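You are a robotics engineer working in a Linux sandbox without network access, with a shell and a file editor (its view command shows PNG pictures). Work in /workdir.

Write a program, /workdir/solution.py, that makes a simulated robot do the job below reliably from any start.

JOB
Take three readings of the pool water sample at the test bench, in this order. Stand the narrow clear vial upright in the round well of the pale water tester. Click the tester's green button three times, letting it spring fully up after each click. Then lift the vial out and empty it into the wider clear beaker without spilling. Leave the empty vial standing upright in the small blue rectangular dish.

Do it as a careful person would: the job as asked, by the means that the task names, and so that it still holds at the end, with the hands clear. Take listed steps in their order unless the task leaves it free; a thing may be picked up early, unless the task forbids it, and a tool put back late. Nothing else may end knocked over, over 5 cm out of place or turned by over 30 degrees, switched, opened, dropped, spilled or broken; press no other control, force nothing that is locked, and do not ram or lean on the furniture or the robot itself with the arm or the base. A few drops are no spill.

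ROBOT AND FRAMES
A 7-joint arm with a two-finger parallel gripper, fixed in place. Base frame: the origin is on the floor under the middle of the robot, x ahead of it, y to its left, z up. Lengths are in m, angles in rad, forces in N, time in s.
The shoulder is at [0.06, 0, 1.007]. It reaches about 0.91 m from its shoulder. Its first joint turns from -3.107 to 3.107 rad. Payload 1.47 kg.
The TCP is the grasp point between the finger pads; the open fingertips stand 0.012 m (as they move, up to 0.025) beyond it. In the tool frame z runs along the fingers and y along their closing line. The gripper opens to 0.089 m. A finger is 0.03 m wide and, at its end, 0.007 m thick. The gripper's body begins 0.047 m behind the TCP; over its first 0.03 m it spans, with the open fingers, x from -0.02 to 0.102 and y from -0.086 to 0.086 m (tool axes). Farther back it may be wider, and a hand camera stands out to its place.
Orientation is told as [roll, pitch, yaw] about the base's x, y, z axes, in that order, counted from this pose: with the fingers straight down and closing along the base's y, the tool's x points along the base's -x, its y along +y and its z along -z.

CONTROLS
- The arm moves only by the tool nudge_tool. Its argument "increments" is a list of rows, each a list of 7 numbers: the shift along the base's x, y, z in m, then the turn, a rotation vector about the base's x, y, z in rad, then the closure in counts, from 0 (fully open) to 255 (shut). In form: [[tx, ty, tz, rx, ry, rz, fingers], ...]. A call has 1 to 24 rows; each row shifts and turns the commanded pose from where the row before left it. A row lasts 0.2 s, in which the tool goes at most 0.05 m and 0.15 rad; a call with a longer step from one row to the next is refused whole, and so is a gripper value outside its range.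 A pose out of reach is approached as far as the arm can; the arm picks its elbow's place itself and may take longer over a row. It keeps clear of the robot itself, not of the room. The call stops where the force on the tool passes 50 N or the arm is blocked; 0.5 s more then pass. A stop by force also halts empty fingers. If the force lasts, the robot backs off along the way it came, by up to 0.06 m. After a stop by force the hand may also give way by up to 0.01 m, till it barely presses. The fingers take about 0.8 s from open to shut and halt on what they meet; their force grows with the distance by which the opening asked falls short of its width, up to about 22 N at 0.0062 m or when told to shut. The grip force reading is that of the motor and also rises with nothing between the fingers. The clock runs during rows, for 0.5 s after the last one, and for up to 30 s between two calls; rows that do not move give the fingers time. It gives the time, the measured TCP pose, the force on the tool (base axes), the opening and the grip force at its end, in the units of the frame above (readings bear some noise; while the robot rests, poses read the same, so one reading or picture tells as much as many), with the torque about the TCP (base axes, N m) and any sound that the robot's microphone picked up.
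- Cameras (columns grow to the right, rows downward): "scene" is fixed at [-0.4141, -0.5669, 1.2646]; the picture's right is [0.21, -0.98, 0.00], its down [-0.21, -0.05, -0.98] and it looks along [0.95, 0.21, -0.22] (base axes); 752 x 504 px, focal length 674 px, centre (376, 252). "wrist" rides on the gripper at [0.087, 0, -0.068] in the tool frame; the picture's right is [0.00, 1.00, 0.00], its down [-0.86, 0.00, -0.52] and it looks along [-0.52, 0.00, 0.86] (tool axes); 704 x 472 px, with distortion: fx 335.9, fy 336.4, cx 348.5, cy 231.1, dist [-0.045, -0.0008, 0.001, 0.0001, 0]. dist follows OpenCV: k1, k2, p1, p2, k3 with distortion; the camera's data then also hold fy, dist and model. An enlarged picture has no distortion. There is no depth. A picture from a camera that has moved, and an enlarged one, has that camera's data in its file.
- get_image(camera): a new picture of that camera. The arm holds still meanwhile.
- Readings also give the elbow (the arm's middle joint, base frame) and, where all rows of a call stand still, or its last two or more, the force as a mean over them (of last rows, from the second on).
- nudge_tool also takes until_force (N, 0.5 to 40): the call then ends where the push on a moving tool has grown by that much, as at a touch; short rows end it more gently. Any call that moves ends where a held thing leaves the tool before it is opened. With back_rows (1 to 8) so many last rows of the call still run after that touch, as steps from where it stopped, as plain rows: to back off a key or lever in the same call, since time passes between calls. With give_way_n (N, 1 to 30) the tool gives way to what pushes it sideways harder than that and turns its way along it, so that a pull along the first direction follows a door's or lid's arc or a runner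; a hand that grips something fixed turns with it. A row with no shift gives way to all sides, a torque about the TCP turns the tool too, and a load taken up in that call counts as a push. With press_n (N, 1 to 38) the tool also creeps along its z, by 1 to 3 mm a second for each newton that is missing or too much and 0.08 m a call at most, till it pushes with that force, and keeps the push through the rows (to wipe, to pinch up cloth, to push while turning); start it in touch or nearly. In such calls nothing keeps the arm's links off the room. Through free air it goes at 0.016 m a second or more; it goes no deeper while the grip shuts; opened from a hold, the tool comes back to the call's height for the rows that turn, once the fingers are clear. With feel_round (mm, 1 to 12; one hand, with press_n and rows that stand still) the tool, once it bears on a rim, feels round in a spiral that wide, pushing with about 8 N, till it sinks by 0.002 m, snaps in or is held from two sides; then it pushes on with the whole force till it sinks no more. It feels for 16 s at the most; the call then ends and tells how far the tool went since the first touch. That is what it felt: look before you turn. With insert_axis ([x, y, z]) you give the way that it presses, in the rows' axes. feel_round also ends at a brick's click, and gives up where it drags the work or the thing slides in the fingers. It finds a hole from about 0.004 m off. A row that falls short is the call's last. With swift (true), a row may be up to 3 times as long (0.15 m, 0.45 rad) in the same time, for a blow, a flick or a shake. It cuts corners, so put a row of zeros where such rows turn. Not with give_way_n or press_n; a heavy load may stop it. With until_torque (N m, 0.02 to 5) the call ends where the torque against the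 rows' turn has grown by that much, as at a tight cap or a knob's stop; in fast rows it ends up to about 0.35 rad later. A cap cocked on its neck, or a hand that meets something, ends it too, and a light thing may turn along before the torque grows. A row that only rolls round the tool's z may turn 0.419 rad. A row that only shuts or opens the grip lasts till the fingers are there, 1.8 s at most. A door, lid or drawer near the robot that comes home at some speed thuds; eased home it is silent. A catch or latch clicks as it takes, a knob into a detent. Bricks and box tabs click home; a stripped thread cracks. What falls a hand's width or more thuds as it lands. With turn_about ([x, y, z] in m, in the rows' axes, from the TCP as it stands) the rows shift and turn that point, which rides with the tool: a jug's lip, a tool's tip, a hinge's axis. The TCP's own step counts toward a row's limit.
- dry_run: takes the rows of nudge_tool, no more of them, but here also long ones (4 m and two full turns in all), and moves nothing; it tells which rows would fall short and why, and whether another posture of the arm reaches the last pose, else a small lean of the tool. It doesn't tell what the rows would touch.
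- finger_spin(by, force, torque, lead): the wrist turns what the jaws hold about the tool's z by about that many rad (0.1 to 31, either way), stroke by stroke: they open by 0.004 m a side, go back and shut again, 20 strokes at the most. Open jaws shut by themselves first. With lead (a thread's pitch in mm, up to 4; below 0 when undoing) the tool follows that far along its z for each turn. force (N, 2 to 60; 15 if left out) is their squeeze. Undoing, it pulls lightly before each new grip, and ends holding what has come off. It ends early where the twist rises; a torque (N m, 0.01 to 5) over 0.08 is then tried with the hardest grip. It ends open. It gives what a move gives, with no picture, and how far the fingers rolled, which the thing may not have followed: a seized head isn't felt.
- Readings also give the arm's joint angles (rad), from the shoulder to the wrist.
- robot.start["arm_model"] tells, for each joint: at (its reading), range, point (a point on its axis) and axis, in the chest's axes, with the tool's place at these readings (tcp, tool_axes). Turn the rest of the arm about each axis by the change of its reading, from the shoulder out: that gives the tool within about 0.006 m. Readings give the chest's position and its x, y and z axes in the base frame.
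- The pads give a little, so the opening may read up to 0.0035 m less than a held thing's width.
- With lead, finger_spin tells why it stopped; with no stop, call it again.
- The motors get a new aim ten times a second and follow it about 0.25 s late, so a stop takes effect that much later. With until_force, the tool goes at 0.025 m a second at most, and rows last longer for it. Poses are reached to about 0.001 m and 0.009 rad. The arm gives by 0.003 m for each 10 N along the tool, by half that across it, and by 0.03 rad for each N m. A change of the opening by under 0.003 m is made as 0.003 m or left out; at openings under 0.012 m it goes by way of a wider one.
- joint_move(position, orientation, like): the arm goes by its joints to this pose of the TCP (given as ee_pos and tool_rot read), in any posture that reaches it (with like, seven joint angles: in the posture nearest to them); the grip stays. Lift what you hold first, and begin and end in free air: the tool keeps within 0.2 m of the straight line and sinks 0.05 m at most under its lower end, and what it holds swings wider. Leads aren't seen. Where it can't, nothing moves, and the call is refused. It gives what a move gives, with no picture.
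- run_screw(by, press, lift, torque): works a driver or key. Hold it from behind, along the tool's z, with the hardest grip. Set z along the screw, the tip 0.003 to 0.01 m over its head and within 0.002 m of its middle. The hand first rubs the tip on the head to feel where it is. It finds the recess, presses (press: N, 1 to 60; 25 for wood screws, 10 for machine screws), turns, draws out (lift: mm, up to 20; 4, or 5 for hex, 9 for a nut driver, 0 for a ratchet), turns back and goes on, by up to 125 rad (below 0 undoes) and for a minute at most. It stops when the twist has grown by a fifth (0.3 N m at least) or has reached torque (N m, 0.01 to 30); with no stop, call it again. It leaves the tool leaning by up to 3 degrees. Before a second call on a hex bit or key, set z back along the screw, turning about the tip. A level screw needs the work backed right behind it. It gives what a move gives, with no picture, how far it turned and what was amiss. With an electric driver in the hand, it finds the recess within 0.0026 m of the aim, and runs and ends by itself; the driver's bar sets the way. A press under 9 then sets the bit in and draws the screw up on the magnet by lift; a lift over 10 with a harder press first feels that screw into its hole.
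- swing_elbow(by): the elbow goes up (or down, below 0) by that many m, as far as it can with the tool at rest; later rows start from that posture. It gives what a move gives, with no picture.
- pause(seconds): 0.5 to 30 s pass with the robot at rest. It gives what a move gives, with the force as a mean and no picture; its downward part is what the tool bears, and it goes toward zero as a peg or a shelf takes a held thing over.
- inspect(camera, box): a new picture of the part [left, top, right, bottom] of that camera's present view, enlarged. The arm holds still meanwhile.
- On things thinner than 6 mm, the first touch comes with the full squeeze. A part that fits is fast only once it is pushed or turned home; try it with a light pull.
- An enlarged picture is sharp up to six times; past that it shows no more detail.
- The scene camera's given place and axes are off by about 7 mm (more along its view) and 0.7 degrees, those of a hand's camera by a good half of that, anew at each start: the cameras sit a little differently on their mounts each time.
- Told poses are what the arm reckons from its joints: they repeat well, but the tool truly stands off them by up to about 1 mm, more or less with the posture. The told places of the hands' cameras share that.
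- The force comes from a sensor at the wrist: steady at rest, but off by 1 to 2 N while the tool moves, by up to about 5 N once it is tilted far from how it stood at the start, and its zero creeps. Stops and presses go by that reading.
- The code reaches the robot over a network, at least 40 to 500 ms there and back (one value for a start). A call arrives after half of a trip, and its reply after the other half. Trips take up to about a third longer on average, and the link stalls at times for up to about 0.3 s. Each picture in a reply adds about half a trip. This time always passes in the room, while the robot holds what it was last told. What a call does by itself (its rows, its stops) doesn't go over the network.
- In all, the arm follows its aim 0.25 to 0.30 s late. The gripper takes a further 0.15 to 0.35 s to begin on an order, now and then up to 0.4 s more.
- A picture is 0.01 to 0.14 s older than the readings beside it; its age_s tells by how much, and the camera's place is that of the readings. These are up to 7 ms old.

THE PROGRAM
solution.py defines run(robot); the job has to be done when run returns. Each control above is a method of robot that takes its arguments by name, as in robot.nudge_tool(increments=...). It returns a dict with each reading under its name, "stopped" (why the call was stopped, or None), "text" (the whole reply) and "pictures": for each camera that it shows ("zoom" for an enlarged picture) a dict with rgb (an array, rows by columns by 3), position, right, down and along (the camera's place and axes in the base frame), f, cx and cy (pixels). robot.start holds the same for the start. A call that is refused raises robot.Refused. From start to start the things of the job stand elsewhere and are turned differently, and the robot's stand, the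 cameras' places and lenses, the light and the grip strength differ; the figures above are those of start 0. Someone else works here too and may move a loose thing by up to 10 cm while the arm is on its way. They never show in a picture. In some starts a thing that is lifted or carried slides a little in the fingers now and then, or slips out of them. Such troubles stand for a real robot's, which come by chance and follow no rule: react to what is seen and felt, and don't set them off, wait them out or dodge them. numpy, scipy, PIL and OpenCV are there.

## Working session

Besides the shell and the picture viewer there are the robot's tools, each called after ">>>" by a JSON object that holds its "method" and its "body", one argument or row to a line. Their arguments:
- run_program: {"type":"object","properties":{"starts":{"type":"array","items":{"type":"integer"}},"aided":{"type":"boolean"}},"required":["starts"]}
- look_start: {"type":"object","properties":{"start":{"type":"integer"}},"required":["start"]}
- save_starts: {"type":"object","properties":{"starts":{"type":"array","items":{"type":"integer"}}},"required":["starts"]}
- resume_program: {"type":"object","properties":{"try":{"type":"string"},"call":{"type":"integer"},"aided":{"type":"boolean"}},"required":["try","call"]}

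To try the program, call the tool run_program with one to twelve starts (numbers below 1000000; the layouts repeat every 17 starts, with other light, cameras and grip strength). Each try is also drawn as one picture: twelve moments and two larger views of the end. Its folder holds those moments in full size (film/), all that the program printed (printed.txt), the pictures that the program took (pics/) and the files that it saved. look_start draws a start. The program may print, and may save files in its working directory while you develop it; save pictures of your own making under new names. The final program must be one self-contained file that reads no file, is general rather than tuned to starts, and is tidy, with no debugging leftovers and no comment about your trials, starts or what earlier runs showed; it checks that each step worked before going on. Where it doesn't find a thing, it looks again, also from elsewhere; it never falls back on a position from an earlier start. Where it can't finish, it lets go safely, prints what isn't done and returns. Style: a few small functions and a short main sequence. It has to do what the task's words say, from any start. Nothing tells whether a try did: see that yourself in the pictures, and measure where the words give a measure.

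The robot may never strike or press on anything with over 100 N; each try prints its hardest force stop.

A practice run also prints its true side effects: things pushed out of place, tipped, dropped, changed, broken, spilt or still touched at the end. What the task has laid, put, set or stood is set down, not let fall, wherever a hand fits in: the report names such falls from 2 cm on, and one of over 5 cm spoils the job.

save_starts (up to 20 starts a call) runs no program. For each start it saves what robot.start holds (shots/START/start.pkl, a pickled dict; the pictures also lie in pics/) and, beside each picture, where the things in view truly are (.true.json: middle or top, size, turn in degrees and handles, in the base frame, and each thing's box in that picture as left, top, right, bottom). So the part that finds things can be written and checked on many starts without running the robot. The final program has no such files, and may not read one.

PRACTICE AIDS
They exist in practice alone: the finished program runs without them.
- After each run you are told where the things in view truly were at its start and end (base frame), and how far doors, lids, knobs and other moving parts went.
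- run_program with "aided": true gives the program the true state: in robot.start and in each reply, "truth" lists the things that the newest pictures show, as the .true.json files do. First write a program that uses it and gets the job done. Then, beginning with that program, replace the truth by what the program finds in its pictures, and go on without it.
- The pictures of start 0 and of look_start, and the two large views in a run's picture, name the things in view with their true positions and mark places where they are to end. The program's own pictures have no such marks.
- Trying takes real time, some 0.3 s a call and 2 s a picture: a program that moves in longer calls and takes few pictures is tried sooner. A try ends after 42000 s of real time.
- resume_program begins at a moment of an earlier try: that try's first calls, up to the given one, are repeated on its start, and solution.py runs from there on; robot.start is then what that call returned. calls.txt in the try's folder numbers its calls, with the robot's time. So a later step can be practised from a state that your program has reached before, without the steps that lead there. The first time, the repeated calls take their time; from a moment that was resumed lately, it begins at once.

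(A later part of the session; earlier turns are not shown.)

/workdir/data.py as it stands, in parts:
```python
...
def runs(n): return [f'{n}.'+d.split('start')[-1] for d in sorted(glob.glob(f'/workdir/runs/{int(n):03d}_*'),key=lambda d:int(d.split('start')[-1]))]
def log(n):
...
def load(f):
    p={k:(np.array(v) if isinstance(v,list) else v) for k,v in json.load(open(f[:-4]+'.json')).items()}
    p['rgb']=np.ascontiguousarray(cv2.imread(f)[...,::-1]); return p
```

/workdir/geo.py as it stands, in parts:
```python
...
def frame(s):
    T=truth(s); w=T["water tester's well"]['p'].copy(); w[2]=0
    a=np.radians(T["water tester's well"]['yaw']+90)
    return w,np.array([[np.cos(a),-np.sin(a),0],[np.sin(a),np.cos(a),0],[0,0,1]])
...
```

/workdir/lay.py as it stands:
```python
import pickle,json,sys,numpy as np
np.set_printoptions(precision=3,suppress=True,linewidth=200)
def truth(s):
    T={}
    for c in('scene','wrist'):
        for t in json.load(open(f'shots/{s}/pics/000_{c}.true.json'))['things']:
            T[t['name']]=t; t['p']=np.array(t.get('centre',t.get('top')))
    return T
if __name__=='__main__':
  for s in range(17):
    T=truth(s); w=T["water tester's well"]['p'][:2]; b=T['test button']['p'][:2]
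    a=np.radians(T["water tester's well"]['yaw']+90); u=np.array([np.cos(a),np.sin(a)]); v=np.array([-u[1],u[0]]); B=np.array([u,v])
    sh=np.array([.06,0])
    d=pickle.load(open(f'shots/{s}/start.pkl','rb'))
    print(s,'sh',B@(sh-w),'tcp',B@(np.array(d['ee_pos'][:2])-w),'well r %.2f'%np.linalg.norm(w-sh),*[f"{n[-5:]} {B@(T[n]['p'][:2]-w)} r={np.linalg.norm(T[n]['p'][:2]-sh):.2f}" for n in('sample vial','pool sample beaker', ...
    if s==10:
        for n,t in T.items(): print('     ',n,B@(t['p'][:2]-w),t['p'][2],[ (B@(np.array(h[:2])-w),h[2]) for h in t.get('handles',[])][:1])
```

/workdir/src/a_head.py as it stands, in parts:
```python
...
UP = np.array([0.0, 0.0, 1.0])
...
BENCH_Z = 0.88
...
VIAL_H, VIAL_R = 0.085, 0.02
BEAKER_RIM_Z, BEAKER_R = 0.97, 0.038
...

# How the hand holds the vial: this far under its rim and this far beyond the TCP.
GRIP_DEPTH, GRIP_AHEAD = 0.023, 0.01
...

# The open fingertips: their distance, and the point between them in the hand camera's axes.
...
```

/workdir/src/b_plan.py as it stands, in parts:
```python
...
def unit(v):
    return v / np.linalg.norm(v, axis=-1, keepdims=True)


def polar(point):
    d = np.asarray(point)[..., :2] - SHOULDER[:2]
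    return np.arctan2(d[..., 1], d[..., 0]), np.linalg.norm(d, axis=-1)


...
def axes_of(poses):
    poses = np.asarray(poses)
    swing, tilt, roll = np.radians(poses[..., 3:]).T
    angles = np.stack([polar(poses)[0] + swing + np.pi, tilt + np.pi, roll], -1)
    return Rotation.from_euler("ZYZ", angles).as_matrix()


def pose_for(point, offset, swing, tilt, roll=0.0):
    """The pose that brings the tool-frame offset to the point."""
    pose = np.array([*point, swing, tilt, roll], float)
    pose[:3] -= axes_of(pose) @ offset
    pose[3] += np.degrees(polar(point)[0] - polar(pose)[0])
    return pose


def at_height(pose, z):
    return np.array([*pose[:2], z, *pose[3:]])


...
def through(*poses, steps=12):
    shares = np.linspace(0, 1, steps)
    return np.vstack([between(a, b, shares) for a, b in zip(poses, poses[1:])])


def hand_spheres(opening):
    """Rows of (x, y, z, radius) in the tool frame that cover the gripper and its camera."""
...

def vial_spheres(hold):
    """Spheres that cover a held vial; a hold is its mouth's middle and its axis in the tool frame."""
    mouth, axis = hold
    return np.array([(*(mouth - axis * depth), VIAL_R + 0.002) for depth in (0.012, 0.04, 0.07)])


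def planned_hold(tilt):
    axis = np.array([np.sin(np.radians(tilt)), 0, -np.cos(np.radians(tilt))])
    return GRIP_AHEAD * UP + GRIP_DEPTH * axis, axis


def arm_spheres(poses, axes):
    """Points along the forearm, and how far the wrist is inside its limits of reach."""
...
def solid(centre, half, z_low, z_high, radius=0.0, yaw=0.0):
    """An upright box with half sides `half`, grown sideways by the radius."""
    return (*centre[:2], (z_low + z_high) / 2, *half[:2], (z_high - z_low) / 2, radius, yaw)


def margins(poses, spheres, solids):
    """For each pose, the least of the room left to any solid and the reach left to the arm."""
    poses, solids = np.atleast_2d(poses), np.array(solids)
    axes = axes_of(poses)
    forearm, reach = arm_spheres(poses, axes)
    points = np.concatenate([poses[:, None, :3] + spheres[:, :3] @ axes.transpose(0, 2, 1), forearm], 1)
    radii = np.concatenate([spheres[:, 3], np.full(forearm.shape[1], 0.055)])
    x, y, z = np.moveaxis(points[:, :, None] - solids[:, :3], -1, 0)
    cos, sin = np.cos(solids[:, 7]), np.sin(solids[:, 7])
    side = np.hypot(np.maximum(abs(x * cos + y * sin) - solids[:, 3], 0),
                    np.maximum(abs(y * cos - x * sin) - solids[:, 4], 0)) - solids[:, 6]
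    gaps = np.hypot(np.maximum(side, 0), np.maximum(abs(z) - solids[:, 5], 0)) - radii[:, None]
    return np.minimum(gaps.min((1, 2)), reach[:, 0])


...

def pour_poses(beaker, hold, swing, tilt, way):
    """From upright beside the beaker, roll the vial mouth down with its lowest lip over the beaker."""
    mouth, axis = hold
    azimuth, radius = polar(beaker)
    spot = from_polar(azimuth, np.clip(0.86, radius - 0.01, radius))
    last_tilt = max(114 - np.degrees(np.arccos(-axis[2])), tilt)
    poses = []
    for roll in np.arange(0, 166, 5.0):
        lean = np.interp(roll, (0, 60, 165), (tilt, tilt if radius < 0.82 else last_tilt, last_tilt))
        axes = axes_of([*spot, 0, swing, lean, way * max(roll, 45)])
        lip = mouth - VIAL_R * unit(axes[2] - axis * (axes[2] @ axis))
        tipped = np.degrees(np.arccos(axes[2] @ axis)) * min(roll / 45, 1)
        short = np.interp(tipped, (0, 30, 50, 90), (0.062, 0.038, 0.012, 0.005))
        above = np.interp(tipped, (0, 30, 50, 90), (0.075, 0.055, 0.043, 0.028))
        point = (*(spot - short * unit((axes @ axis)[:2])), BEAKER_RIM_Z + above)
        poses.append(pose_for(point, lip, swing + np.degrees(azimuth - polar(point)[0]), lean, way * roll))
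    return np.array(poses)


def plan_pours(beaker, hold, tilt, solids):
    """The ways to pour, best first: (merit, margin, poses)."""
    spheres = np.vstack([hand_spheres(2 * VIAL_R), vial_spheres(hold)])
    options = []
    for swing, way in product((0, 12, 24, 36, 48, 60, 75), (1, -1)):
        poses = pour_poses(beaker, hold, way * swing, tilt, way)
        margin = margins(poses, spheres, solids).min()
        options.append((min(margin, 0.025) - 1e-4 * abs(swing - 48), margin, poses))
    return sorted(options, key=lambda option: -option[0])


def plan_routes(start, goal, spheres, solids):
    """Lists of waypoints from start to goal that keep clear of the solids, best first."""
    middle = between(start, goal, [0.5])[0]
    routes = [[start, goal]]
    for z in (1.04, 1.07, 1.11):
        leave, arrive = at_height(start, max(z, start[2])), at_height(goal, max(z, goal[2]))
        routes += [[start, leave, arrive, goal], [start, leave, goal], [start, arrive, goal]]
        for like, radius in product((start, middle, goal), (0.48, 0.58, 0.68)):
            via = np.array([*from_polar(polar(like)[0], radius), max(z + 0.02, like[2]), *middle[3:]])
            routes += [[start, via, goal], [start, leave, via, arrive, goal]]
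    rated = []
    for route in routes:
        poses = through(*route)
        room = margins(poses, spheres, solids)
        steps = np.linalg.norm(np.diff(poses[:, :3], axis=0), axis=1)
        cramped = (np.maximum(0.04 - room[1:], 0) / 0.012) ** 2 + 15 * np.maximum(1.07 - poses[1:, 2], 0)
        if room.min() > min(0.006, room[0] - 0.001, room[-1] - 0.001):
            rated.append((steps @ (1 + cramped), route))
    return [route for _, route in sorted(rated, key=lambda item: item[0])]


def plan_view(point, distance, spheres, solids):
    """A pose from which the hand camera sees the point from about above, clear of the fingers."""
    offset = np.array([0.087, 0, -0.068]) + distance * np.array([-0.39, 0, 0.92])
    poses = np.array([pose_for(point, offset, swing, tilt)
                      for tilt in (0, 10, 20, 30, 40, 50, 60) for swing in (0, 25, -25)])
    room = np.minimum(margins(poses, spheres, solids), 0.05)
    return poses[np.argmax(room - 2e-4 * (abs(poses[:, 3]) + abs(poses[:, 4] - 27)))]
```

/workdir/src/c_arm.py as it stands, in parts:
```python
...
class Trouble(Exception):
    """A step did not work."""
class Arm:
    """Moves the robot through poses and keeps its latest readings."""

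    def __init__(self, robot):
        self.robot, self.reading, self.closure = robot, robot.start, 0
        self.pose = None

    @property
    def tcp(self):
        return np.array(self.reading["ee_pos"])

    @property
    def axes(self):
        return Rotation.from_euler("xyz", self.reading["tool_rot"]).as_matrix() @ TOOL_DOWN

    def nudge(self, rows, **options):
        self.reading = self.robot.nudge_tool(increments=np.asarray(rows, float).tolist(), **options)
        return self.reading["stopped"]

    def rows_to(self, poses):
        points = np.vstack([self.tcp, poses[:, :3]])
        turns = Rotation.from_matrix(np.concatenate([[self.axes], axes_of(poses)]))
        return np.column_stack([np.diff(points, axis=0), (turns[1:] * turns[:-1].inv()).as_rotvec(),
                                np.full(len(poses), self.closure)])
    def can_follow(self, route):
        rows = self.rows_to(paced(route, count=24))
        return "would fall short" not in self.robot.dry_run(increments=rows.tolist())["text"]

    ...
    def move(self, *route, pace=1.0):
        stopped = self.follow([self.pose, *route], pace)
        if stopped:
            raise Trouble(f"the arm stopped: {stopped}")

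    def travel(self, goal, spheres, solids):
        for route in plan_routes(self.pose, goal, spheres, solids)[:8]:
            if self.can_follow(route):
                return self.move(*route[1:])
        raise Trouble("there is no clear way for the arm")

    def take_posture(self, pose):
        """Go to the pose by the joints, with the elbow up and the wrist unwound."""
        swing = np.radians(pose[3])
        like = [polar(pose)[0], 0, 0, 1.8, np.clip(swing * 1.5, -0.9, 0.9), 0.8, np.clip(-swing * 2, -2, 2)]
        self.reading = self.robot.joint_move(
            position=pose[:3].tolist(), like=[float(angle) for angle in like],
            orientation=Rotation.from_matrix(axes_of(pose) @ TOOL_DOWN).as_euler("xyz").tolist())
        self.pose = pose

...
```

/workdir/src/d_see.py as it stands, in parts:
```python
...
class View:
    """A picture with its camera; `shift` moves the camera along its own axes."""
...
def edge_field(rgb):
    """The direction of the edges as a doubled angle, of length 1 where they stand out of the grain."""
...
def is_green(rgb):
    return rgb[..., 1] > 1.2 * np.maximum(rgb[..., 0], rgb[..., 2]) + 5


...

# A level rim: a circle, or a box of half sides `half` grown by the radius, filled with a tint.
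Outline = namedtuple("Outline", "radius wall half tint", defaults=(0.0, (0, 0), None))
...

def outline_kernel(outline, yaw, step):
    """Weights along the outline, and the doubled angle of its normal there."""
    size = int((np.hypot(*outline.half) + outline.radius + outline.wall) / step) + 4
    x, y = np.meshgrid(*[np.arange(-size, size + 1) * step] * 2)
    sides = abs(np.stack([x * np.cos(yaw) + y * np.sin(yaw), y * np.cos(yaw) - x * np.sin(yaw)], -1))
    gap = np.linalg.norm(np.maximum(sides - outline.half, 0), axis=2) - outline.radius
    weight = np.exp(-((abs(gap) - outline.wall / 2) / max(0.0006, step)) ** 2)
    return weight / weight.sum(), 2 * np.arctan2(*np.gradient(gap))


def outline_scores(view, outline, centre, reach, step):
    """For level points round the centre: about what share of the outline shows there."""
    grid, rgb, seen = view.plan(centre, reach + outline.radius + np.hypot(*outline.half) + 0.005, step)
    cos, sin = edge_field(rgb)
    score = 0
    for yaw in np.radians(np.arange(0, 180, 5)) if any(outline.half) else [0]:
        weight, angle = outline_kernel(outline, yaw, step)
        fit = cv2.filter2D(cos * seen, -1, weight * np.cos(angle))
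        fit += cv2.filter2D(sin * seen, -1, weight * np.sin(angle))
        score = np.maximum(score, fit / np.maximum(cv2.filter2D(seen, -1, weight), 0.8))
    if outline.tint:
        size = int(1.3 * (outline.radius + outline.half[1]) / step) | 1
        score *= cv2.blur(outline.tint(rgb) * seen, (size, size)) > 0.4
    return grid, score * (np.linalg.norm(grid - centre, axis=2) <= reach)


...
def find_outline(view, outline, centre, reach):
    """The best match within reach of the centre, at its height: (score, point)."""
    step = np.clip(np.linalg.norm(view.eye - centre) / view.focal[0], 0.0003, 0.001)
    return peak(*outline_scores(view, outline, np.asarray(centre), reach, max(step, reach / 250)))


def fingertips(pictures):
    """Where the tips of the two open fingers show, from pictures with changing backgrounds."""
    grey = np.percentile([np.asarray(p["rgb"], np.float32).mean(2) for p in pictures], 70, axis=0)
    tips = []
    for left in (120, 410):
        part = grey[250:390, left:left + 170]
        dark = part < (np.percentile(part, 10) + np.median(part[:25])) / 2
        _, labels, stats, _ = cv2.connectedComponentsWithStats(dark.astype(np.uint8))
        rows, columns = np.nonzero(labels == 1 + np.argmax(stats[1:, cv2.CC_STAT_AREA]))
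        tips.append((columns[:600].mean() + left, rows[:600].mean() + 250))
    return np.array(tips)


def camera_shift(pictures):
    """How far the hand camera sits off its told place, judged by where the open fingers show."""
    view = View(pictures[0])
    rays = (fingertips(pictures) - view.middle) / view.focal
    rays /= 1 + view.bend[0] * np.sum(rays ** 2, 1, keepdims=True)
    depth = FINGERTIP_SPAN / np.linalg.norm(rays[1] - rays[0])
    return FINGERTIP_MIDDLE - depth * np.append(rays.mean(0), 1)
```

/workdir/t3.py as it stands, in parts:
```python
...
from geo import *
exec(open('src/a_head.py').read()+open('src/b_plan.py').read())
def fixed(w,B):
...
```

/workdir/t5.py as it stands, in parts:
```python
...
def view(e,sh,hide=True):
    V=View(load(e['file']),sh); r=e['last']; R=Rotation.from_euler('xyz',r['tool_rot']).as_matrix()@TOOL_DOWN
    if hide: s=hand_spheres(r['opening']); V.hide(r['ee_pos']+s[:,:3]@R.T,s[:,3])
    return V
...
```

```bash
cd /workdir; python - <<'E'
s=open('src/b_plan.py').read()
a=s.index('def margins'); b=s.index('def pour_poses')
s=s[:a]+'''def gaps(points, solids):
    """The distance from each point to each solid."""
    solids = np.array(solids)
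    x, y, z = np.moveaxis(points[..., None, :] - solids[:, :3], -1, 0)
    cos, sin = np.cos(solids[:, 7]), np.sin(solids[:, 7])
    side = np.hypot(np.maximum(abs(x * cos + y * sin) - solids[:, 3], 0),
                    np.maximum(abs(y * cos - x * sin) - solids[:, 4], 0)) - solids[:, 6]
    return np.hypot(np.maximum(side, 0), np.maximum(abs(z) - solids[:, 5], 0))


def margins(poses, spheres, solids):
    """For each pose, the least of the room left to any solid and the reach left to the arm."""
    axes = axes_of(poses)
    forearm, reach = arm_spheres(poses, axes)
    points = np.concatenate([poses[:, None, :3] + spheres[:, :3] @ axes.transpose(0, 2, 1), forearm], 1)
    radii = np.concatenate([spheres[:, 3], np.full(forearm.shape[1], 0.055)])
    return np.minimum((gaps(points, solids) - radii[:, None]).min((1, 2)), reach[:, 0])


# ---------------------------------------------------------------- planning
# A plan is a row of poses; planners give the workable ones as (merit, plan), best first.

SWINGS = (0, 12, -12, 24, -24, 36, -36, 48, -48, 60, -60, 75, -75)


def ranked(plans, drawbacks, spheres, solids):
    room = [margins(plan, spheres, solids).min() for plan in plans]
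    rated = [(min(margin, 0.025) - drawback, plan)
             for margin, drawback, plan in zip(room, drawbacks, plans) if margin > 0.002]
    return sorted(rated, key=lambda option: -option[0])


def plan_visits(point, offset, tilt, spheres, solids):
    """Ways to bring a tool point straight down on a point: from the hover to the pose there."""
    poses = [pose_for(point, offset, swing, tilt) for swing in SWINGS]
    plans = [through(raised(pose, HOVER), pose, steps=3) for pose in poses]
    return ranked(plans, 1e-4 * np.abs(SWINGS), spheres, solids)


def plan_views(point, distance, tilts, spheres, solids):
    """Poses from which the hand camera sees the point past the fingers; the first tilt is preferred."""
    choices = list(product(tilts, SWINGS[:1] + SWINGS[3::4] + SWINGS[4::4], (1, 0.85, 1.15)))
    plans = [pose_for(point, CAMERA + SIGHT * distance * scale, swing, tilt)[None] for tilt, swing, scale in choices]
    drawbacks = [2e-4 * (abs(swing) + abs(tilt - tilts[0])) + 0.02 * abs(scale - 1) for tilt, swing, scale in choices]
    return ranked(plans, drawbacks, spheres + (0, 0, 0, 0.02), solids)


'''+s[b:]
a=s.index('def plan_pours'); b=s.index('def plan_routes')
s=s[:a]+'''def plan_pours(beaker, hold, solids):
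    """Ways to pour; a hand turned well off the arm's line keeps the wrist away from its straight pose."""
    choices = list(product(sorted(set(np.abs(SWINGS))), (1, -1)))
    plans = [pour_poses(beaker, hold, way * swing, way) for swing, way in choices]
    return ranked(plans, [1e-4 * abs(swing - 48) for swing, _ in choices], loaded_spheres(hold), solids)


'''+s[b:s.index('\n\ndef plan_view(')]
s=s.replace("def pour_poses(beaker, hold, swing, tilt, way):","def pour_poses(beaker, hold, swing, way):").replace("    last_tilt = max(114 - np.degrees(np.arccos(-axis[2])), tilt)\n","    tilt = upright_tilt(hold)\n    last_tilt = max(114 - tilt, tilt)\n")
s=s.replace('''def vial_spheres(hold):
    """Spheres that cover a held vial; a hold is its mouth's middle and its axis in the tool frame."""
    mouth, axis = hold
    return np.array([(*(mouth - axis * depth), VIAL_R + 0.002) for depth in (0.012, 0.04, 0.07)])


def planned_hold(tilt):
    axis = np.array([np.sin(np.radians(tilt)), 0, -np.cos(np.radians(tilt))])
    return GRIP_AHEAD * UP + GRIP_DEPTH * axis, axis
''','''# How the vial sits in the fingers: the middle of its mouth and its axis, in the tool frame.
Hold = namedtuple("Hold", "mouth axis")


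def planned_hold(tilt):
    axis = np.array([np.sin(np.radians(tilt)), 0, -np.cos(np.radians(tilt))])
    return Hold(GRIP_POINT + GRIP_DEPTH * axis, axis)


def upright_tilt(hold):
    return np.degrees(np.arctan2(hold.axis[0], -hold.axis[2]))


def loaded_spheres(hold):
    vial = [(*(hold.mouth - hold.axis * depth), VIAL_R + 0.002) for depth in (0.012, 0.04, 0.07)]
    return np.vstack([hand_spheres(2 * VIAL_R), vial])
''')
s=s.replace('''def at_height(pose, z):
    return np.array([*pose[:2], z, *pose[3:]])
''','''def raised(pose, by):
    return pose + np.array([0, 0, by, 0, 0, 0])
''').replace("at_height(start, max(z, start[2])), at_height(goal, max(z, goal[2]))","(raised(pose, max(z - pose[2], 0)) for pose in (start, goal))")
open('src/b_plan.py','w').write(s)

s=open('src/a_head.py').read()
a=s.index("# How the hand holds"); b=s.index("# The open fingertips")
s=s[:a]+'''# Places and directions in the tool frame.
GRIP_POINT = np.array([0.0, 0.0, 0.01])
PRESSING_EDGE = np.array([-0.013, 0.0, 0.025])
CAMERA, SIGHT = np.array([0.087, 0.0, -0.068]), np.array([-0.33, 0.0, 0.944])

GRIP_DEPTH = 0.023         # of the grip point under the vial's rim
HOVER = 0.06               # height of the straight approach from above
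OPEN, AJAR = 0.089, 0.068  # gripper openings

'''+s[b:]
s=s.replace("DISH_FLOOR_Z, DISH_RIM_Z = 0.884, 0.89\n","DISH_FLOOR_Z, DISH_RIM_Z = 0.884, 0.89\nBATTERY_TOP_Z, BATTERY_HANDLE_Z = 0.955, 1.01\n").replace("0.97, 0.038","0.97, 0.042")
open('src/a_head.py','w').write(s)

s=open('src/c_arm.py').read()
s=s.replace("        self.pose = None\n","        self.pose = self.hold = None\n")
a=s.index("    def travel("); b=s.index("    def take_posture")
s=s[:a]+'''    def start_plan(self, options, solids):
        """Travel to the first pose of the best plan that the arm can go through; returns that plan."""
        for _, plan in options[:10]:
            for route in plan_routes(self.pose, plan[0], self.spheres, solids)[:12:3]:
                if self.can_follow([*route, *plan[1:]]):
                    self.move(*route[1:])
                    return plan
        raise Trouble("there is no clear way for the arm")

'''+s[b:]
s=s.replace('''    def nudge(self''','''    @property
    def spheres(self):
        return loaded_spheres(self.hold) if self.hold else hand_spheres(max(self.reading["opening"], 0))

    @property
    def gripping(self):
        return self.closure == 255 and abs(self.reading["opening"] - 2 * VIAL_R) < 0.005

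    def nudge(self''')
open('src/c_arm.py','w').write(s)

s=open('src/d_see.py').read()
a=s.index('# A level rim'); b=s.index('def outline_kernel')
s=s[:a]+'''def is_lit(rgb):
    return rgb[..., 0] > 40


def is_dark(rgb):
    return rgb[..., 0] < 105


# A level rim at height z: a circle, or a box of half sides `half` grown by the radius, round a tint.
Outline = namedtuple("Outline", "z radius wall half tint", defaults=(0.0, (0, 0), None))
Match = namedtuple("Match", "score point yaw")
OUTLINES = {
    "button": Outline(BUTTON_Z, BUTTON_R, tint=is_green),
    "well": Outline(WELL_RIM_Z, 0.0252, 0.002),
    "battery": Outline(BATTERY_TOP_Z, 0.004, 0.0, (0.07, 0.05), is_dark),
    "beaker": Outline(BEAKER_RIM_Z, 0.0387, 0.001),
    "dish": Outline(DISH_RIM_Z, 0.0095, 0.001, (0.03, 0.02), is_blue),
    "vial": Outline(BENCH_Z + VIAL_H, 0.0194, 0.0012, tint=is_lit),
    "bore": Outline(BENCH_Z, 0.0186),
}


'''+s[b:]
a=s.index('def outline_scores'); b=s.index('def fingertips')
s=s[:a]+'''def find_outline(view, name, centre, reach, allowed=None):
    """The best match within reach of the centre, at its height; it scores the share of it that shows."""
    outline = OUTLINES[name]
    step = np.clip(np.linalg.norm(view.eye - centre) / view.focal[0], 0.0003, 0.001)
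    step = max(step, reach / (130 if any(outline.half) else 280))
    grid, rgb, seen = view.plan(centre, reach + outline.radius + np.hypot(*outline.half) + 0.005, step)
    cos, sin = edge_field(rgb) * seen
    yaws = np.radians(np.arange(0, 180, 5)) if any(outline.half) else [0]
    fits = []
    for yaw in yaws:
        weight, angle = outline_kernel(outline, yaw, step)
        fit = cv2.filter2D(cos, -1, weight * np.cos(angle)) + cv2.filter2D(sin, -1, weight * np.sin(angle))
        fits.append(fit / np.maximum(cv2.filter2D(seen, -1, weight), 0.8))
    score = np.max(fits, 0) * (np.linalg.norm(grid - centre, axis=2) <= reach)
    if outline.tint:
        size = int(1.3 * (outline.radius + outline.half[1]) / step) | 1
        score *= cv2.blur(outline.tint(rgb) * seen, (size, size)) > 0.3
    if allowed:
        likely = score > 0.3
        score[likely] *= allowed(grid[likely])
    row, column = np.unravel_index(np.argmax(score), score.shape)
    near = np.linalg.norm(grid - grid[row, column], axis=2) < 0.003
    point = np.average(grid[near], 0, np.maximum(score[near] - 0.85 * score[row, column], 1e-9))
    return Match(score[row, column], point, yaws[np.argmax([fit[row, column] for fit in fits])])


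def best_match(matches):
    return max(matches, key=lambda match: match.score)


def find_button(view):
    """Roughly where the button is: a green spot of its size on a pale top. None if there is none."""
    green = is_green(cv2.GaussianBlur(view.rgb, (0, 0), 1)).astype(np.uint8)
    _, labels, stats, middles = cv2.connectedComponentsWithStats(green)
    found = [Match(0.9 * np.median(view.rgb.min(2)), None, 0)]
    for label in 1 + np.flatnonzero(stats[1:, cv2.CC_STAT_AREA] > 15):
        ray = np.append((middles[label] - view.middle) / view.focal, 1) @ view.axes
        depth = (BUTTON_Z - view.eye[2]) / min(ray[2], -1e-3)
        point = view.eye + depth * ray
        width = stats[label, 2:4].max() * depth / view.focal[0]
        if 0.3 < polar(point)[1] < 0.95 and 1.3 < width / BUTTON_R < 3:
            spot = (labels == label).astype(np.uint8)
            around = cv2.dilate(spot, None, iterations=5) > cv2.dilate(spot, None, iterations=2)
            found.append(Match(np.percentile(view.rgb[around].min(1), 30), point, 0))
    return best_match(found).point


def find_tester(view, rough):
    """The button and the well near the button's rough place, or None."""
    button = find_outline(view, "button", rough, 0.04)
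    well = find_outline(view, "well", np.array([*button.point[:2], WELL_RIM_Z]), BUTTON_TO_WELL + 0.01,
                        lambda points: np.linalg.norm(points - button.point, axis=1) > BUTTON_TO_WELL - 0.01)
    return (button.point, well.point) if min(button.score, well.score) > 0.5 else None


def find_held_vial(view, mouth):
    """The rim of an upright held vial near the given place, and a circle of its bore lower down."""
    rim = best_match(find_outline(view, "vial", mouth + rise * UP, 0.014) for rise in np.arange(-0.018, 0.008, 0.001))
    bore = best_match(find_outline(view, "bore", rim.point - depth * UP, 0.4 * depth)
                      for depth in np.arange(0.04, VIAL_H, 0.003))
    return rim, bore


'''+s[b:]
open('src/d_see.py','w').write(s)
E
cat > t8.py <<'E'
from t5 import *
from lay import truth
bad=0
for d in sorted(glob.glob('shots/*')):
    s=int(d[6:]);b=truth(s)['test button']['p']
    for c in('scene','wrist'):
        p=find_button(View(load(f'{d}/pics/000_{c}.png')))
        if p is None or np.linalg.norm(p-b)>.07: print(s,c,None if p is None else np.linalg.norm(p-b).round(2),end='; ')
print()
for n in runs(5)+runs(6):
    L=log(n); S=[e for e in L if e['tag']=='survey']; sh=camera_shift([load(e['file']) for e in S]); print(n,end=' ')
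    W=S[-1]['T']["water tester's well"];w=W['p']*[1,1,0];B=Rotation.from_euler('z',W['yaw']+90,True).as_matrix();bt=S[-1]['T']['golf trolley battery']
    M=[find_outline(view(e,sh),'battery',w+B@[*q,.955],.32) for e,q in zip(S,[(-.05,0),(-.15,-.22),(.12,-.22),(.12,.22),(-.15,.22)])]
    m=best_match(M);print('bat %.2f'%m.score,((m.point-bt['p'])[:2]*1e3).round(),round((np.degrees(m.yaw)-bt['yaw']+90)%180-90),'F %.2f'%max(x.score for x in M if np.linalg.norm(x.point-bt['p'])>.08),end=' ')
    for e in L:
        if 'held' in e['tag'] and 'dishv' not in e['tag']:
            v=e['T']['sample vial'];r=e['last'];V=view(e,sh,False)
            rim,bore=find_held_vial(V,v['p']+.0425*UP);ax=unit(rim.point-bore.point);er=(rim.point-ax*.0425-v['p'])*1e3
            print('| %.2f %.2f d%2.0f t%.0f/%d e%.1f,%.0f'%(rim.score,bore.score,(rim.point-bore.point)[2]*1e3,np.degrees(np.arccos(ax[2])),v['tilt'],np.hypot(*er[:2]),er[2]),end=' ')
    print()
E
time python t8.py
```

```text
10 wrist None; 16 wrist None; 23 wrist None; 
5.1 bat 0.52 [2. 1.] 0 F 0.49 | 0.88 0.93 d61 t1/1 e2.3,0 | 0.87 0.96 d82 t1/1 e1.6,1 | 0.83 0.84 d58 t0/0 e2.0,1 | 0.82 0.67 d85 t1/1 e1.7,2 | 0.78 0.94 d85 t1/1 e2.9,1 
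6.0 bat 0.56 [-1.  0.] 0 F 0.41 | 0.88 0.95 d58 t0/0 e0.7,1 | 0.86 0.91 d82 t1/0 e1.3,1 | 0.87 0.94 d58 t1/0 e0.8,2 | 0.78 0.48 d85 t0/0 e1.2,1 | 0.75 0.86 d85 t0/0 e0.5,1 
6.2 bat 0.59 [-0. -1.] 0 F 0.52 | 0.87 0.93 d61 t0/0 e0.1,1 | 0.82 0.78 d73 t4/3 e0.6,0 | 0.85 0.77 d58 t1/1 e0.9,0 | 0.76 0.44 d85 t3/3 e0.7,1 | 0.76 0.89 d85 t5/5 e0.3,0 
6.4 bat 0.55 [ 4. -2.] 0 F 0.49 | 0.90 0.94 d61 t0/0 e0.5,1 | 0.84 0.87 d85 t0/1 e1.4,1 | 0.87 0.94 d82 t0/1 e1.4,0 | 0.80 0.43 d40 t14/1 e10.9,2 | 0.77 0.84 d85 t2/2 e0.1,1 
6.5 bat 0.58 [1. 4.] 0 F 0.53 | 0.90 0.93 d61 t1/1 e0.3,1 | 0.88 0.90 d82 t0/0 e0.8,1 | 0.83 0.84 d85 t1/0 e0.7,0 | 0.74 0.65 d85 t1/1 e0.7,0 | 0.74 0.92 d85 t2/2 e0.5,1 
6.6 bat 0.54 [-0.  2.] 0 F 0.44 | 0.87 0.88 d61 t0/1 e0.7,1 | 0.86 0.93 d82 t0/0 e1.2,0 | 0.86 0.94 d82 t0/0 e0.9,0 | 0.75 0.62 d85 t1/1 e0.9,1 | 0.68 0.92 d85 t1/1 e1.0,0 
6.9 bat 0.55 [ 4. -5.] 0 F 0.49 | 0.88 0.91 d61 t0/0 e0.2,1 | 0.83 0.85 d85 t1/1 e0.9,1 | 0.83 0.89 d85 t1/1 e0.5,1 | 0.70 0.74 d85 t2/2 e0.4,1 | 0.70 0.68 d85 t6/6 e0.4,0 
6.10 bat 0.51 [-600.  662.] -15 F 0.51 | 0.89 0.92 d61 t0/1 e0.6,0 | 0.85 0.87 d61 t0/0 e0.4,-1 | 0.83 0.82 d76 t0/0 e0.6,1 | 0.78 0.62 d85 t0/0 e0.5,0 | 0.75 0.81 d85 t0/0 e1.0,0 
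6.12 bat 0.57 [5. 1.] 0 F 0.51 | 0.89 0.94 d58 t0/0 e0.6,0 | 0.85 0.89 d82 t1/0 e0.8,1 | 0.85 0.90 d82 t0/0 e0.9,1 | 0.79 0.62 d85 t0/0 e0.4,0 | 0.75 0.94 d85 t0/0 e0.6,0 
6.13 bat 0.54 [ 5. -1.] 0 F 0.45 | 0.87 0.93 d61 t1/0 e0.3,0 | 0.83 0.88 d85 t1/0 e1.4,0 | 0.81 0.84 d82 t0/1 e0.6,0 | 0.83 0.64 d85 t0/0 e0.6,0 | 0.82 0.79 d85 t1/1 e0.3,0 
6.15 bat 0.72 [-0. -0.] 0 F 0.52 | 0.87 0.72 d55 t2/0 e0.9,1 | 0.85 0.68 d73 t2/0 e1.6,1 | 0.84 0.63 d58 t0/0 e0.5,1 | 0.78 0.68 d85 t3/3 e0.8,0 | 0.71 0.95 d85 t3/4 e0.7,1 
real	1m5.442s
user	1m4.954s
sys	0m0.690s
```

```bash
cd /workdir && ls && cat src/a_head.py && cat src/b_plan.py
```

```text
data.py
dump.py
geo.py
lay.py
mont.py
pics
runs
shots
show.py
solution.py
src
start0
t1.py
t2.py
t3.py
t4.py
t5.py
t6.py
t7.py
t8.py
v
"""Test a pool water sample: vial into the tester, three clicks, pour it back, vial into the dish."""
from collections import namedtuple
from itertools import product

import cv2
import numpy as np
from scipy.spatial.transform import Rotation

UP = np.array([0.0, 0.0, 1.0])
SHOULDER = np.array([0.06, 0.0, 1.007])
TOOL_DOWN = np.diag([-1.0, 1.0, -1.0])

# Heights and sizes of the things (m).
BENCH_Z = 0.88
WELL_FLOOR_Z, WELL_RIM_Z, WELL_R = 0.896, 0.928, 0.027
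BUTTON_Z, BUTTON_R, BUTTON_TRAVEL, BUTTON_TO_WELL = 0.929, 0.011, 0.004, 0.11
VIAL_H, VIAL_R = 0.085, 0.02
BEAKER_RIM_Z, BEAKER_R = 0.97, 0.042
DISH_FLOOR_Z, DISH_RIM_Z = 0.884, 0.89
BATTERY_TOP_Z, BATTERY_HANDLE_Z = 0.955, 1.01

# Places and directions in the tool frame.
GRIP_POINT = np.array([0.0, 0.0, 0.01])
PRESSING_EDGE = np.array([-0.013, 0.0, 0.025])
CAMERA, SIGHT = np.array([0.087, 0.0, -0.068]), np.array([-0.33, 0.0, 0.944])

GRIP_DEPTH = 0.023         # of the grip point under the vial's rim
HOVER = 0.06               # height of the straight approach from above
OPEN, AJAR = 0.089, 0.068  # gripper openings

# The open fingertips: their distance, and the point between them in the hand camera's axes.
FINGERTIP_SPAN, FINGERTIP_MIDDLE = 0.097, np.array([0.0006, 0.0239, 0.1032])

# The bolted tester and the room's fittings, as boxes (low corner, high corner) in the bench
# frame: origin under the well, x toward the wall, y to the left along the bench.
FITTINGS = [
    ((-0.35, -0.86, 0.0), (0.29, 0.80, BENCH_Z)),        # bench
    ((0.29, -1.0, 0.0), (0.5, 1.0, 2.5)),                # wall
    ((0.10, 0.07, 1.21), (0.3, 0.73, 1.8)),              # drawer cabinet
    ((0.07, -0.86, 1.315), (0.3, -0.01, 1.6)),           # shelf
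    ((0.20, -0.125, 1.19), (0.3, -0.105, 1.32)),         # shelf bracket
    ((-0.16, 0.46, BENCH_Z), (0.06, 0.62, 0.905)),       # can press: base
    ((-0.03, 0.475, BENCH_Z), (0.05, 0.61, 1.045)),      # can press: plate
    ((-0.03, 0.52, BENCH_Z), (0.04, 0.56, 1.27)),        # can press: lever
    ((0.11, 0.49, BENCH_Z), (0.26, 0.79, 0.96)),         # tray of cans
    ((-0.05, -0.80, BENCH_Z), (0.10, -0.51, 0.95)),      # charger
    ((-0.132, -0.067, BENCH_Z), (-0.036, 0.067, 0.92)),  # tester: body
    ((-0.036, -0.067, BENCH_Z), (0.033, 0.067, 0.894)),  # tester: foot of the well
]


# ---------------------------------------------------------------- poses and clearance
# A pose is (x, y, z, swing, tilt, roll): the TCP, then in degrees the fingers' heading off the
# line from the shoulder, their tilt from straight down (camera on top) and their roll.

def unit(v):
    return v / np.linalg.norm(v, axis=-1, keepdims=True)


def polar(point):
    d = np.asarray(point)[..., :2] - SHOULDER[:2]
    return np.arctan2(d[..., 1], d[..., 0]), np.linalg.norm(d, axis=-1)


def from_polar(azimuth, radius):
    return SHOULDER[:2] + np.stack([radius * np.cos(azimuth), radius * np.sin(azimuth)], -1)


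def axes_of(poses):
    poses = np.asarray(poses)
    swing, tilt, roll = np.radians(poses[..., 3:]).T
    angles = np.stack([polar(poses)[0] + swing + np.pi, tilt + np.pi, roll], -1)
    return Rotation.from_euler("ZYZ", angles).as_matrix()


def pose_for(point, offset, swing, tilt, roll=0.0):
    """The pose that brings the tool-frame offset to the point."""
    pose = np.array([*point, swing, tilt, roll], float)
    pose[:3] -= axes_of(pose) @ offset
    pose[3] += np.degrees(polar(point)[0] - polar(pose)[0])
    return pose


def raised(pose, by):
    return pose + np.array([0, 0, by, 0, 0, 0])


def between(start, end, shares):
    """Poses on the way from start to end, swinging round the shoulder."""
    a, b = (np.array([*polar(p), *p[2:]]) for p in (start, end))
    way = a + np.outer(shares, b - a)
    return np.column_stack([from_polar(way[:, 0], way[:, 1]), way[:, 2:]])


def through(*poses, steps=12):
    shares = np.linspace(0, 1, steps)
    return np.vstack([between(a, b, shares) for a, b in zip(poses, poses[1:])])


def hand_spheres(opening):
    """Rows of (x, y, z, radius) in the tool frame that cover the gripper and its camera."""
    half, tip = opening / 2, 0.025 - 0.013 * (opening / OPEN) ** 2.7
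    side = [(x, half + 0.005, tip - z, 0.008) for x in (-0.008, 0.008) for z in (0.007, 0.02, 0.035)]
    side += [(0, half + 0.009, tip - 0.046, 0.015), (0, half + 0.028, tip - 0.062, 0.012),
             (0, 0.047 + half * 0.65, tip - 0.078, 0.012), (0, 0.026, -0.068, 0.03),
             (0, 0.018, -0.1, 0.036), (0, 0.01, -0.135, 0.04)]
    middle = [(0, 0, -0.068, 0.03), (-0.04, 0, -0.1, 0.029), (0.094, 0, -0.084, 0.022),
              (0.06, 0, -0.11, 0.015), (0, 0, -0.17, 0.05), (0, 0, -0.21, 0.045), (0, 0, -0.255, 0.048)]
    return np.array(side + [(x, -y, z, r) for x, y, z, r in side] + middle)


# How the vial sits in the fingers: the middle of its mouth and its axis, in the tool frame.
Hold = namedtuple("Hold", "mouth axis")


def planned_hold(tilt):
    axis = np.array([np.sin(np.radians(tilt)), 0, -np.cos(np.radians(tilt))])
    return Hold(GRIP_POINT + GRIP_DEPTH * axis, axis)


def upright_tilt(hold):
    return np.degrees(np.arctan2(hold.axis[0], -hold.axis[2]))


def loaded_spheres(hold):
    vial = [(*(hold.mouth - hold.axis * depth), VIAL_R + 0.002) for depth in (0.012, 0.04, 0.07)]
    return np.vstack([hand_spheres(2 * VIAL_R), vial])


def arm_spheres(poses, axes):
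    """Points along the forearm, and how far the wrist is inside its limits of reach."""
    along = axes[:, :, 2]
    hub = poses[:, :3] - 0.247 * along
    inward = SHOULDER - hub
    wrist = hub + 0.076 * unit(inward - along * np.sum(inward * along, 1, keepdims=True))
    span = np.linalg.norm(wrist - SHOULDER, axis=1, keepdims=True)
    out = (wrist - SHOULDER) / span
    run = (0.298 ** 2 - 0.351 ** 2 + span ** 2) / (2 * span)
    rise = np.sqrt(np.maximum(0.298 ** 2 - run ** 2, 0))
    elbow = SHOULDER + run * out + rise * unit(UP - out * out[:, 2:])
    forearm = np.stack([wrist + (elbow - wrist) * s for s in (0, 0.2, 0.45, 0.7, 1)], 1)
    return forearm, np.minimum(0.648 - span, span - 0.22)


def solid(centre, half, z_low, z_high, radius=0.0, yaw=0.0):
    """An upright box with half sides `half`, grown sideways by the radius."""
    return (*centre[:2], (z_low + z_high) / 2, *half[:2], (z_high - z_low) / 2, radius, yaw)


def gaps(points, solids):
    """The distance from each point to each solid."""
    solids = np.array(solids)
    x, y, z = np.moveaxis(points[..., None, :] - solids[:, :3], -1, 0)
    cos, sin = np.cos(solids[:, 7]), np.sin(solids[:, 7])
    side = np.hypot(np.maximum(abs(x * cos + y * sin) - solids[:, 3], 0),
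                    np.maximum(abs(y * cos - x * sin) - solids[:, 4], 0)) - solids[:, 6]
    return np.hypot(np.maximum(side, 0), np.maximum(abs(z) - solids[:, 5], 0))


def margins(poses, spheres, solids):
    """For each pose, the least of the room left to any solid and the reach left to the arm."""
    axes = axes_of(poses)
    forearm, reach = arm_spheres(poses, axes)
    points = np.concatenate([poses[:, None, :3] + spheres[:, :3] @ axes.transpose(0, 2, 1), forearm], 1)
    radii = np.concatenate([spheres[:, 3], np.full(forearm.shape[1], 0.055)])
    return np.minimum((gaps(points, solids) - radii[:, None]).min((1, 2)), reach[:, 0])


# ---------------------------------------------------------------- planning
# A plan is a row of poses; planners give the workable ones as (merit, plan), best first.

SWINGS = (0, 12, -12, 24, -24, 36, -36, 48, -48, 60, -60, 75, -75)


def ranked(plans, drawbacks, spheres, solids):
    room = [margins(plan, spheres, solids).min() for plan in plans]
    rated = [(min(margin, 0.025) - drawback, plan)
             for margin, drawback, plan in zip(room, drawbacks, plans) if margin > 0.002]
    return sorted(rated, key=lambda option: -option[0])


def plan_visits(point, offset, tilt, spheres, solids):
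    """Ways to bring a tool point straight down on a point: from the hover to the pose there."""
    poses = [pose_for(point, offset, swing, tilt) for swing in SWINGS]
    plans = [through(raised(pose, HOVER), pose, steps=3) for pose in poses]
    return ranked(plans, 1e-4 * np.abs(SWINGS), spheres, solids)


def plan_views(point, distance, tilts, spheres, solids):
    """Poses from which the hand camera sees the point past the fingers; the first tilt is preferred."""
    choices = list(product(tilts, SWINGS[:1] + SWINGS[3::4] + SWINGS[4::4], (1, 0.85, 1.15)))
    plans = [pose_for(point, CAMERA + SIGHT * distance * scale, swing, tilt)[None] for tilt, swing, scale in choices]
    drawbacks = [2e-4 * (abs(swing) + abs(tilt - tilts[0])) + 0.02 * abs(scale - 1) for tilt, swing, scale in choices]
    return ranked(plans, drawbacks, spheres + (0, 0, 0, 0.02), solids)


def pour_poses(beaker, hold, swing, way):
    """From upright beside the beaker, roll the vial mouth down with its lowest lip over the beaker."""
    mouth, axis = hold
    azimuth, radius = polar(beaker)
    spot = from_polar(azimuth, np.clip(0.86, radius - 0.01, radius))
    tilt = upright_tilt(hold)
    last_tilt = max(114 - tilt, tilt)
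    poses = []
    for roll in np.arange(0, 166, 5.0):
        lean = np.interp(roll, (0, 60, 165), (tilt, tilt if radius < 0.82 else last_tilt, last_tilt))
        axes = axes_of([*spot, 0, swing, lean, way * max(roll, 45)])
        lip = mouth - VIAL_R * unit(axes[2] - axis * (axes[2] @ axis))
        tipped = np.degrees(np.arccos(axes[2] @ axis)) * min(roll / 45, 1)
        short = np.interp(tipped, (0, 30, 50, 90), (0.062, 0.038, 0.012, 0.005))
        above = np.interp(tipped, (0, 30, 50, 90), (0.075, 0.055, 0.043, 0.028))
        point = (*(spot - short * unit((axes @ axis)[:2])), BEAKER_RIM_Z + above)
        poses.append(pose_for(point, lip, swing + np.degrees(azimuth - polar(point)[0]), lean, way * roll))
    return np.array(poses)


def plan_pours(beaker, hold, solids):
    """Ways to pour; a hand turned well off the arm's line keeps the wrist away from its straight pose."""
    choices = list(product(sorted(set(np.abs(SWINGS))), (1, -1)))
    plans = [pour_poses(beaker, hold, way * swing, way) for swing, way in choices]
    return ranked(plans, [1e-4 * abs(swing - 48) for swing, _ in choices], loaded_spheres(hold), solids)


def plan_routes(start, goal, spheres, solids):
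    """Lists of waypoints from start to goal that keep clear of the solids, best first."""
    middle = between(start, goal, [0.5])[0]
    routes = [[start, goal]]
    for z in (1.04, 1.07, 1.11):
        leave, arrive = (raised(pose, max(z - pose[2], 0)) for pose in (start, goal))
        routes += [[start, leave, arrive, goal], [start, leave, goal], [start, arrive, goal]]
        for like, radius in product((start, middle, goal), (0.48, 0.58, 0.68)):
            via = np.array([*from_polar(polar(like)[0], radius), max(z + 0.02, like[2]), *middle[3:]])
            routes += [[start, via, goal], [start, leave, via, arrive, goal]]
    rated = []
    for route in routes:
        poses = through(*route)
        room = margins(poses, spheres, solids)
        steps = np.linalg.norm(np.diff(poses[:, :3], axis=0), axis=1)
        cramped = (np.maximum(0.04 - room[1:], 0) / 0.012) ** 2 + 15 * np.maximum(1.07 - poses[1:, 2], 0)
        if room.min() > min(0.006, room[0] - 0.001, room[-1] - 0.001):
            rated.append((steps @ (1 + cramped), route))
    return [route for _, route in sorted(rated, key=lambda item: item[0])]
```

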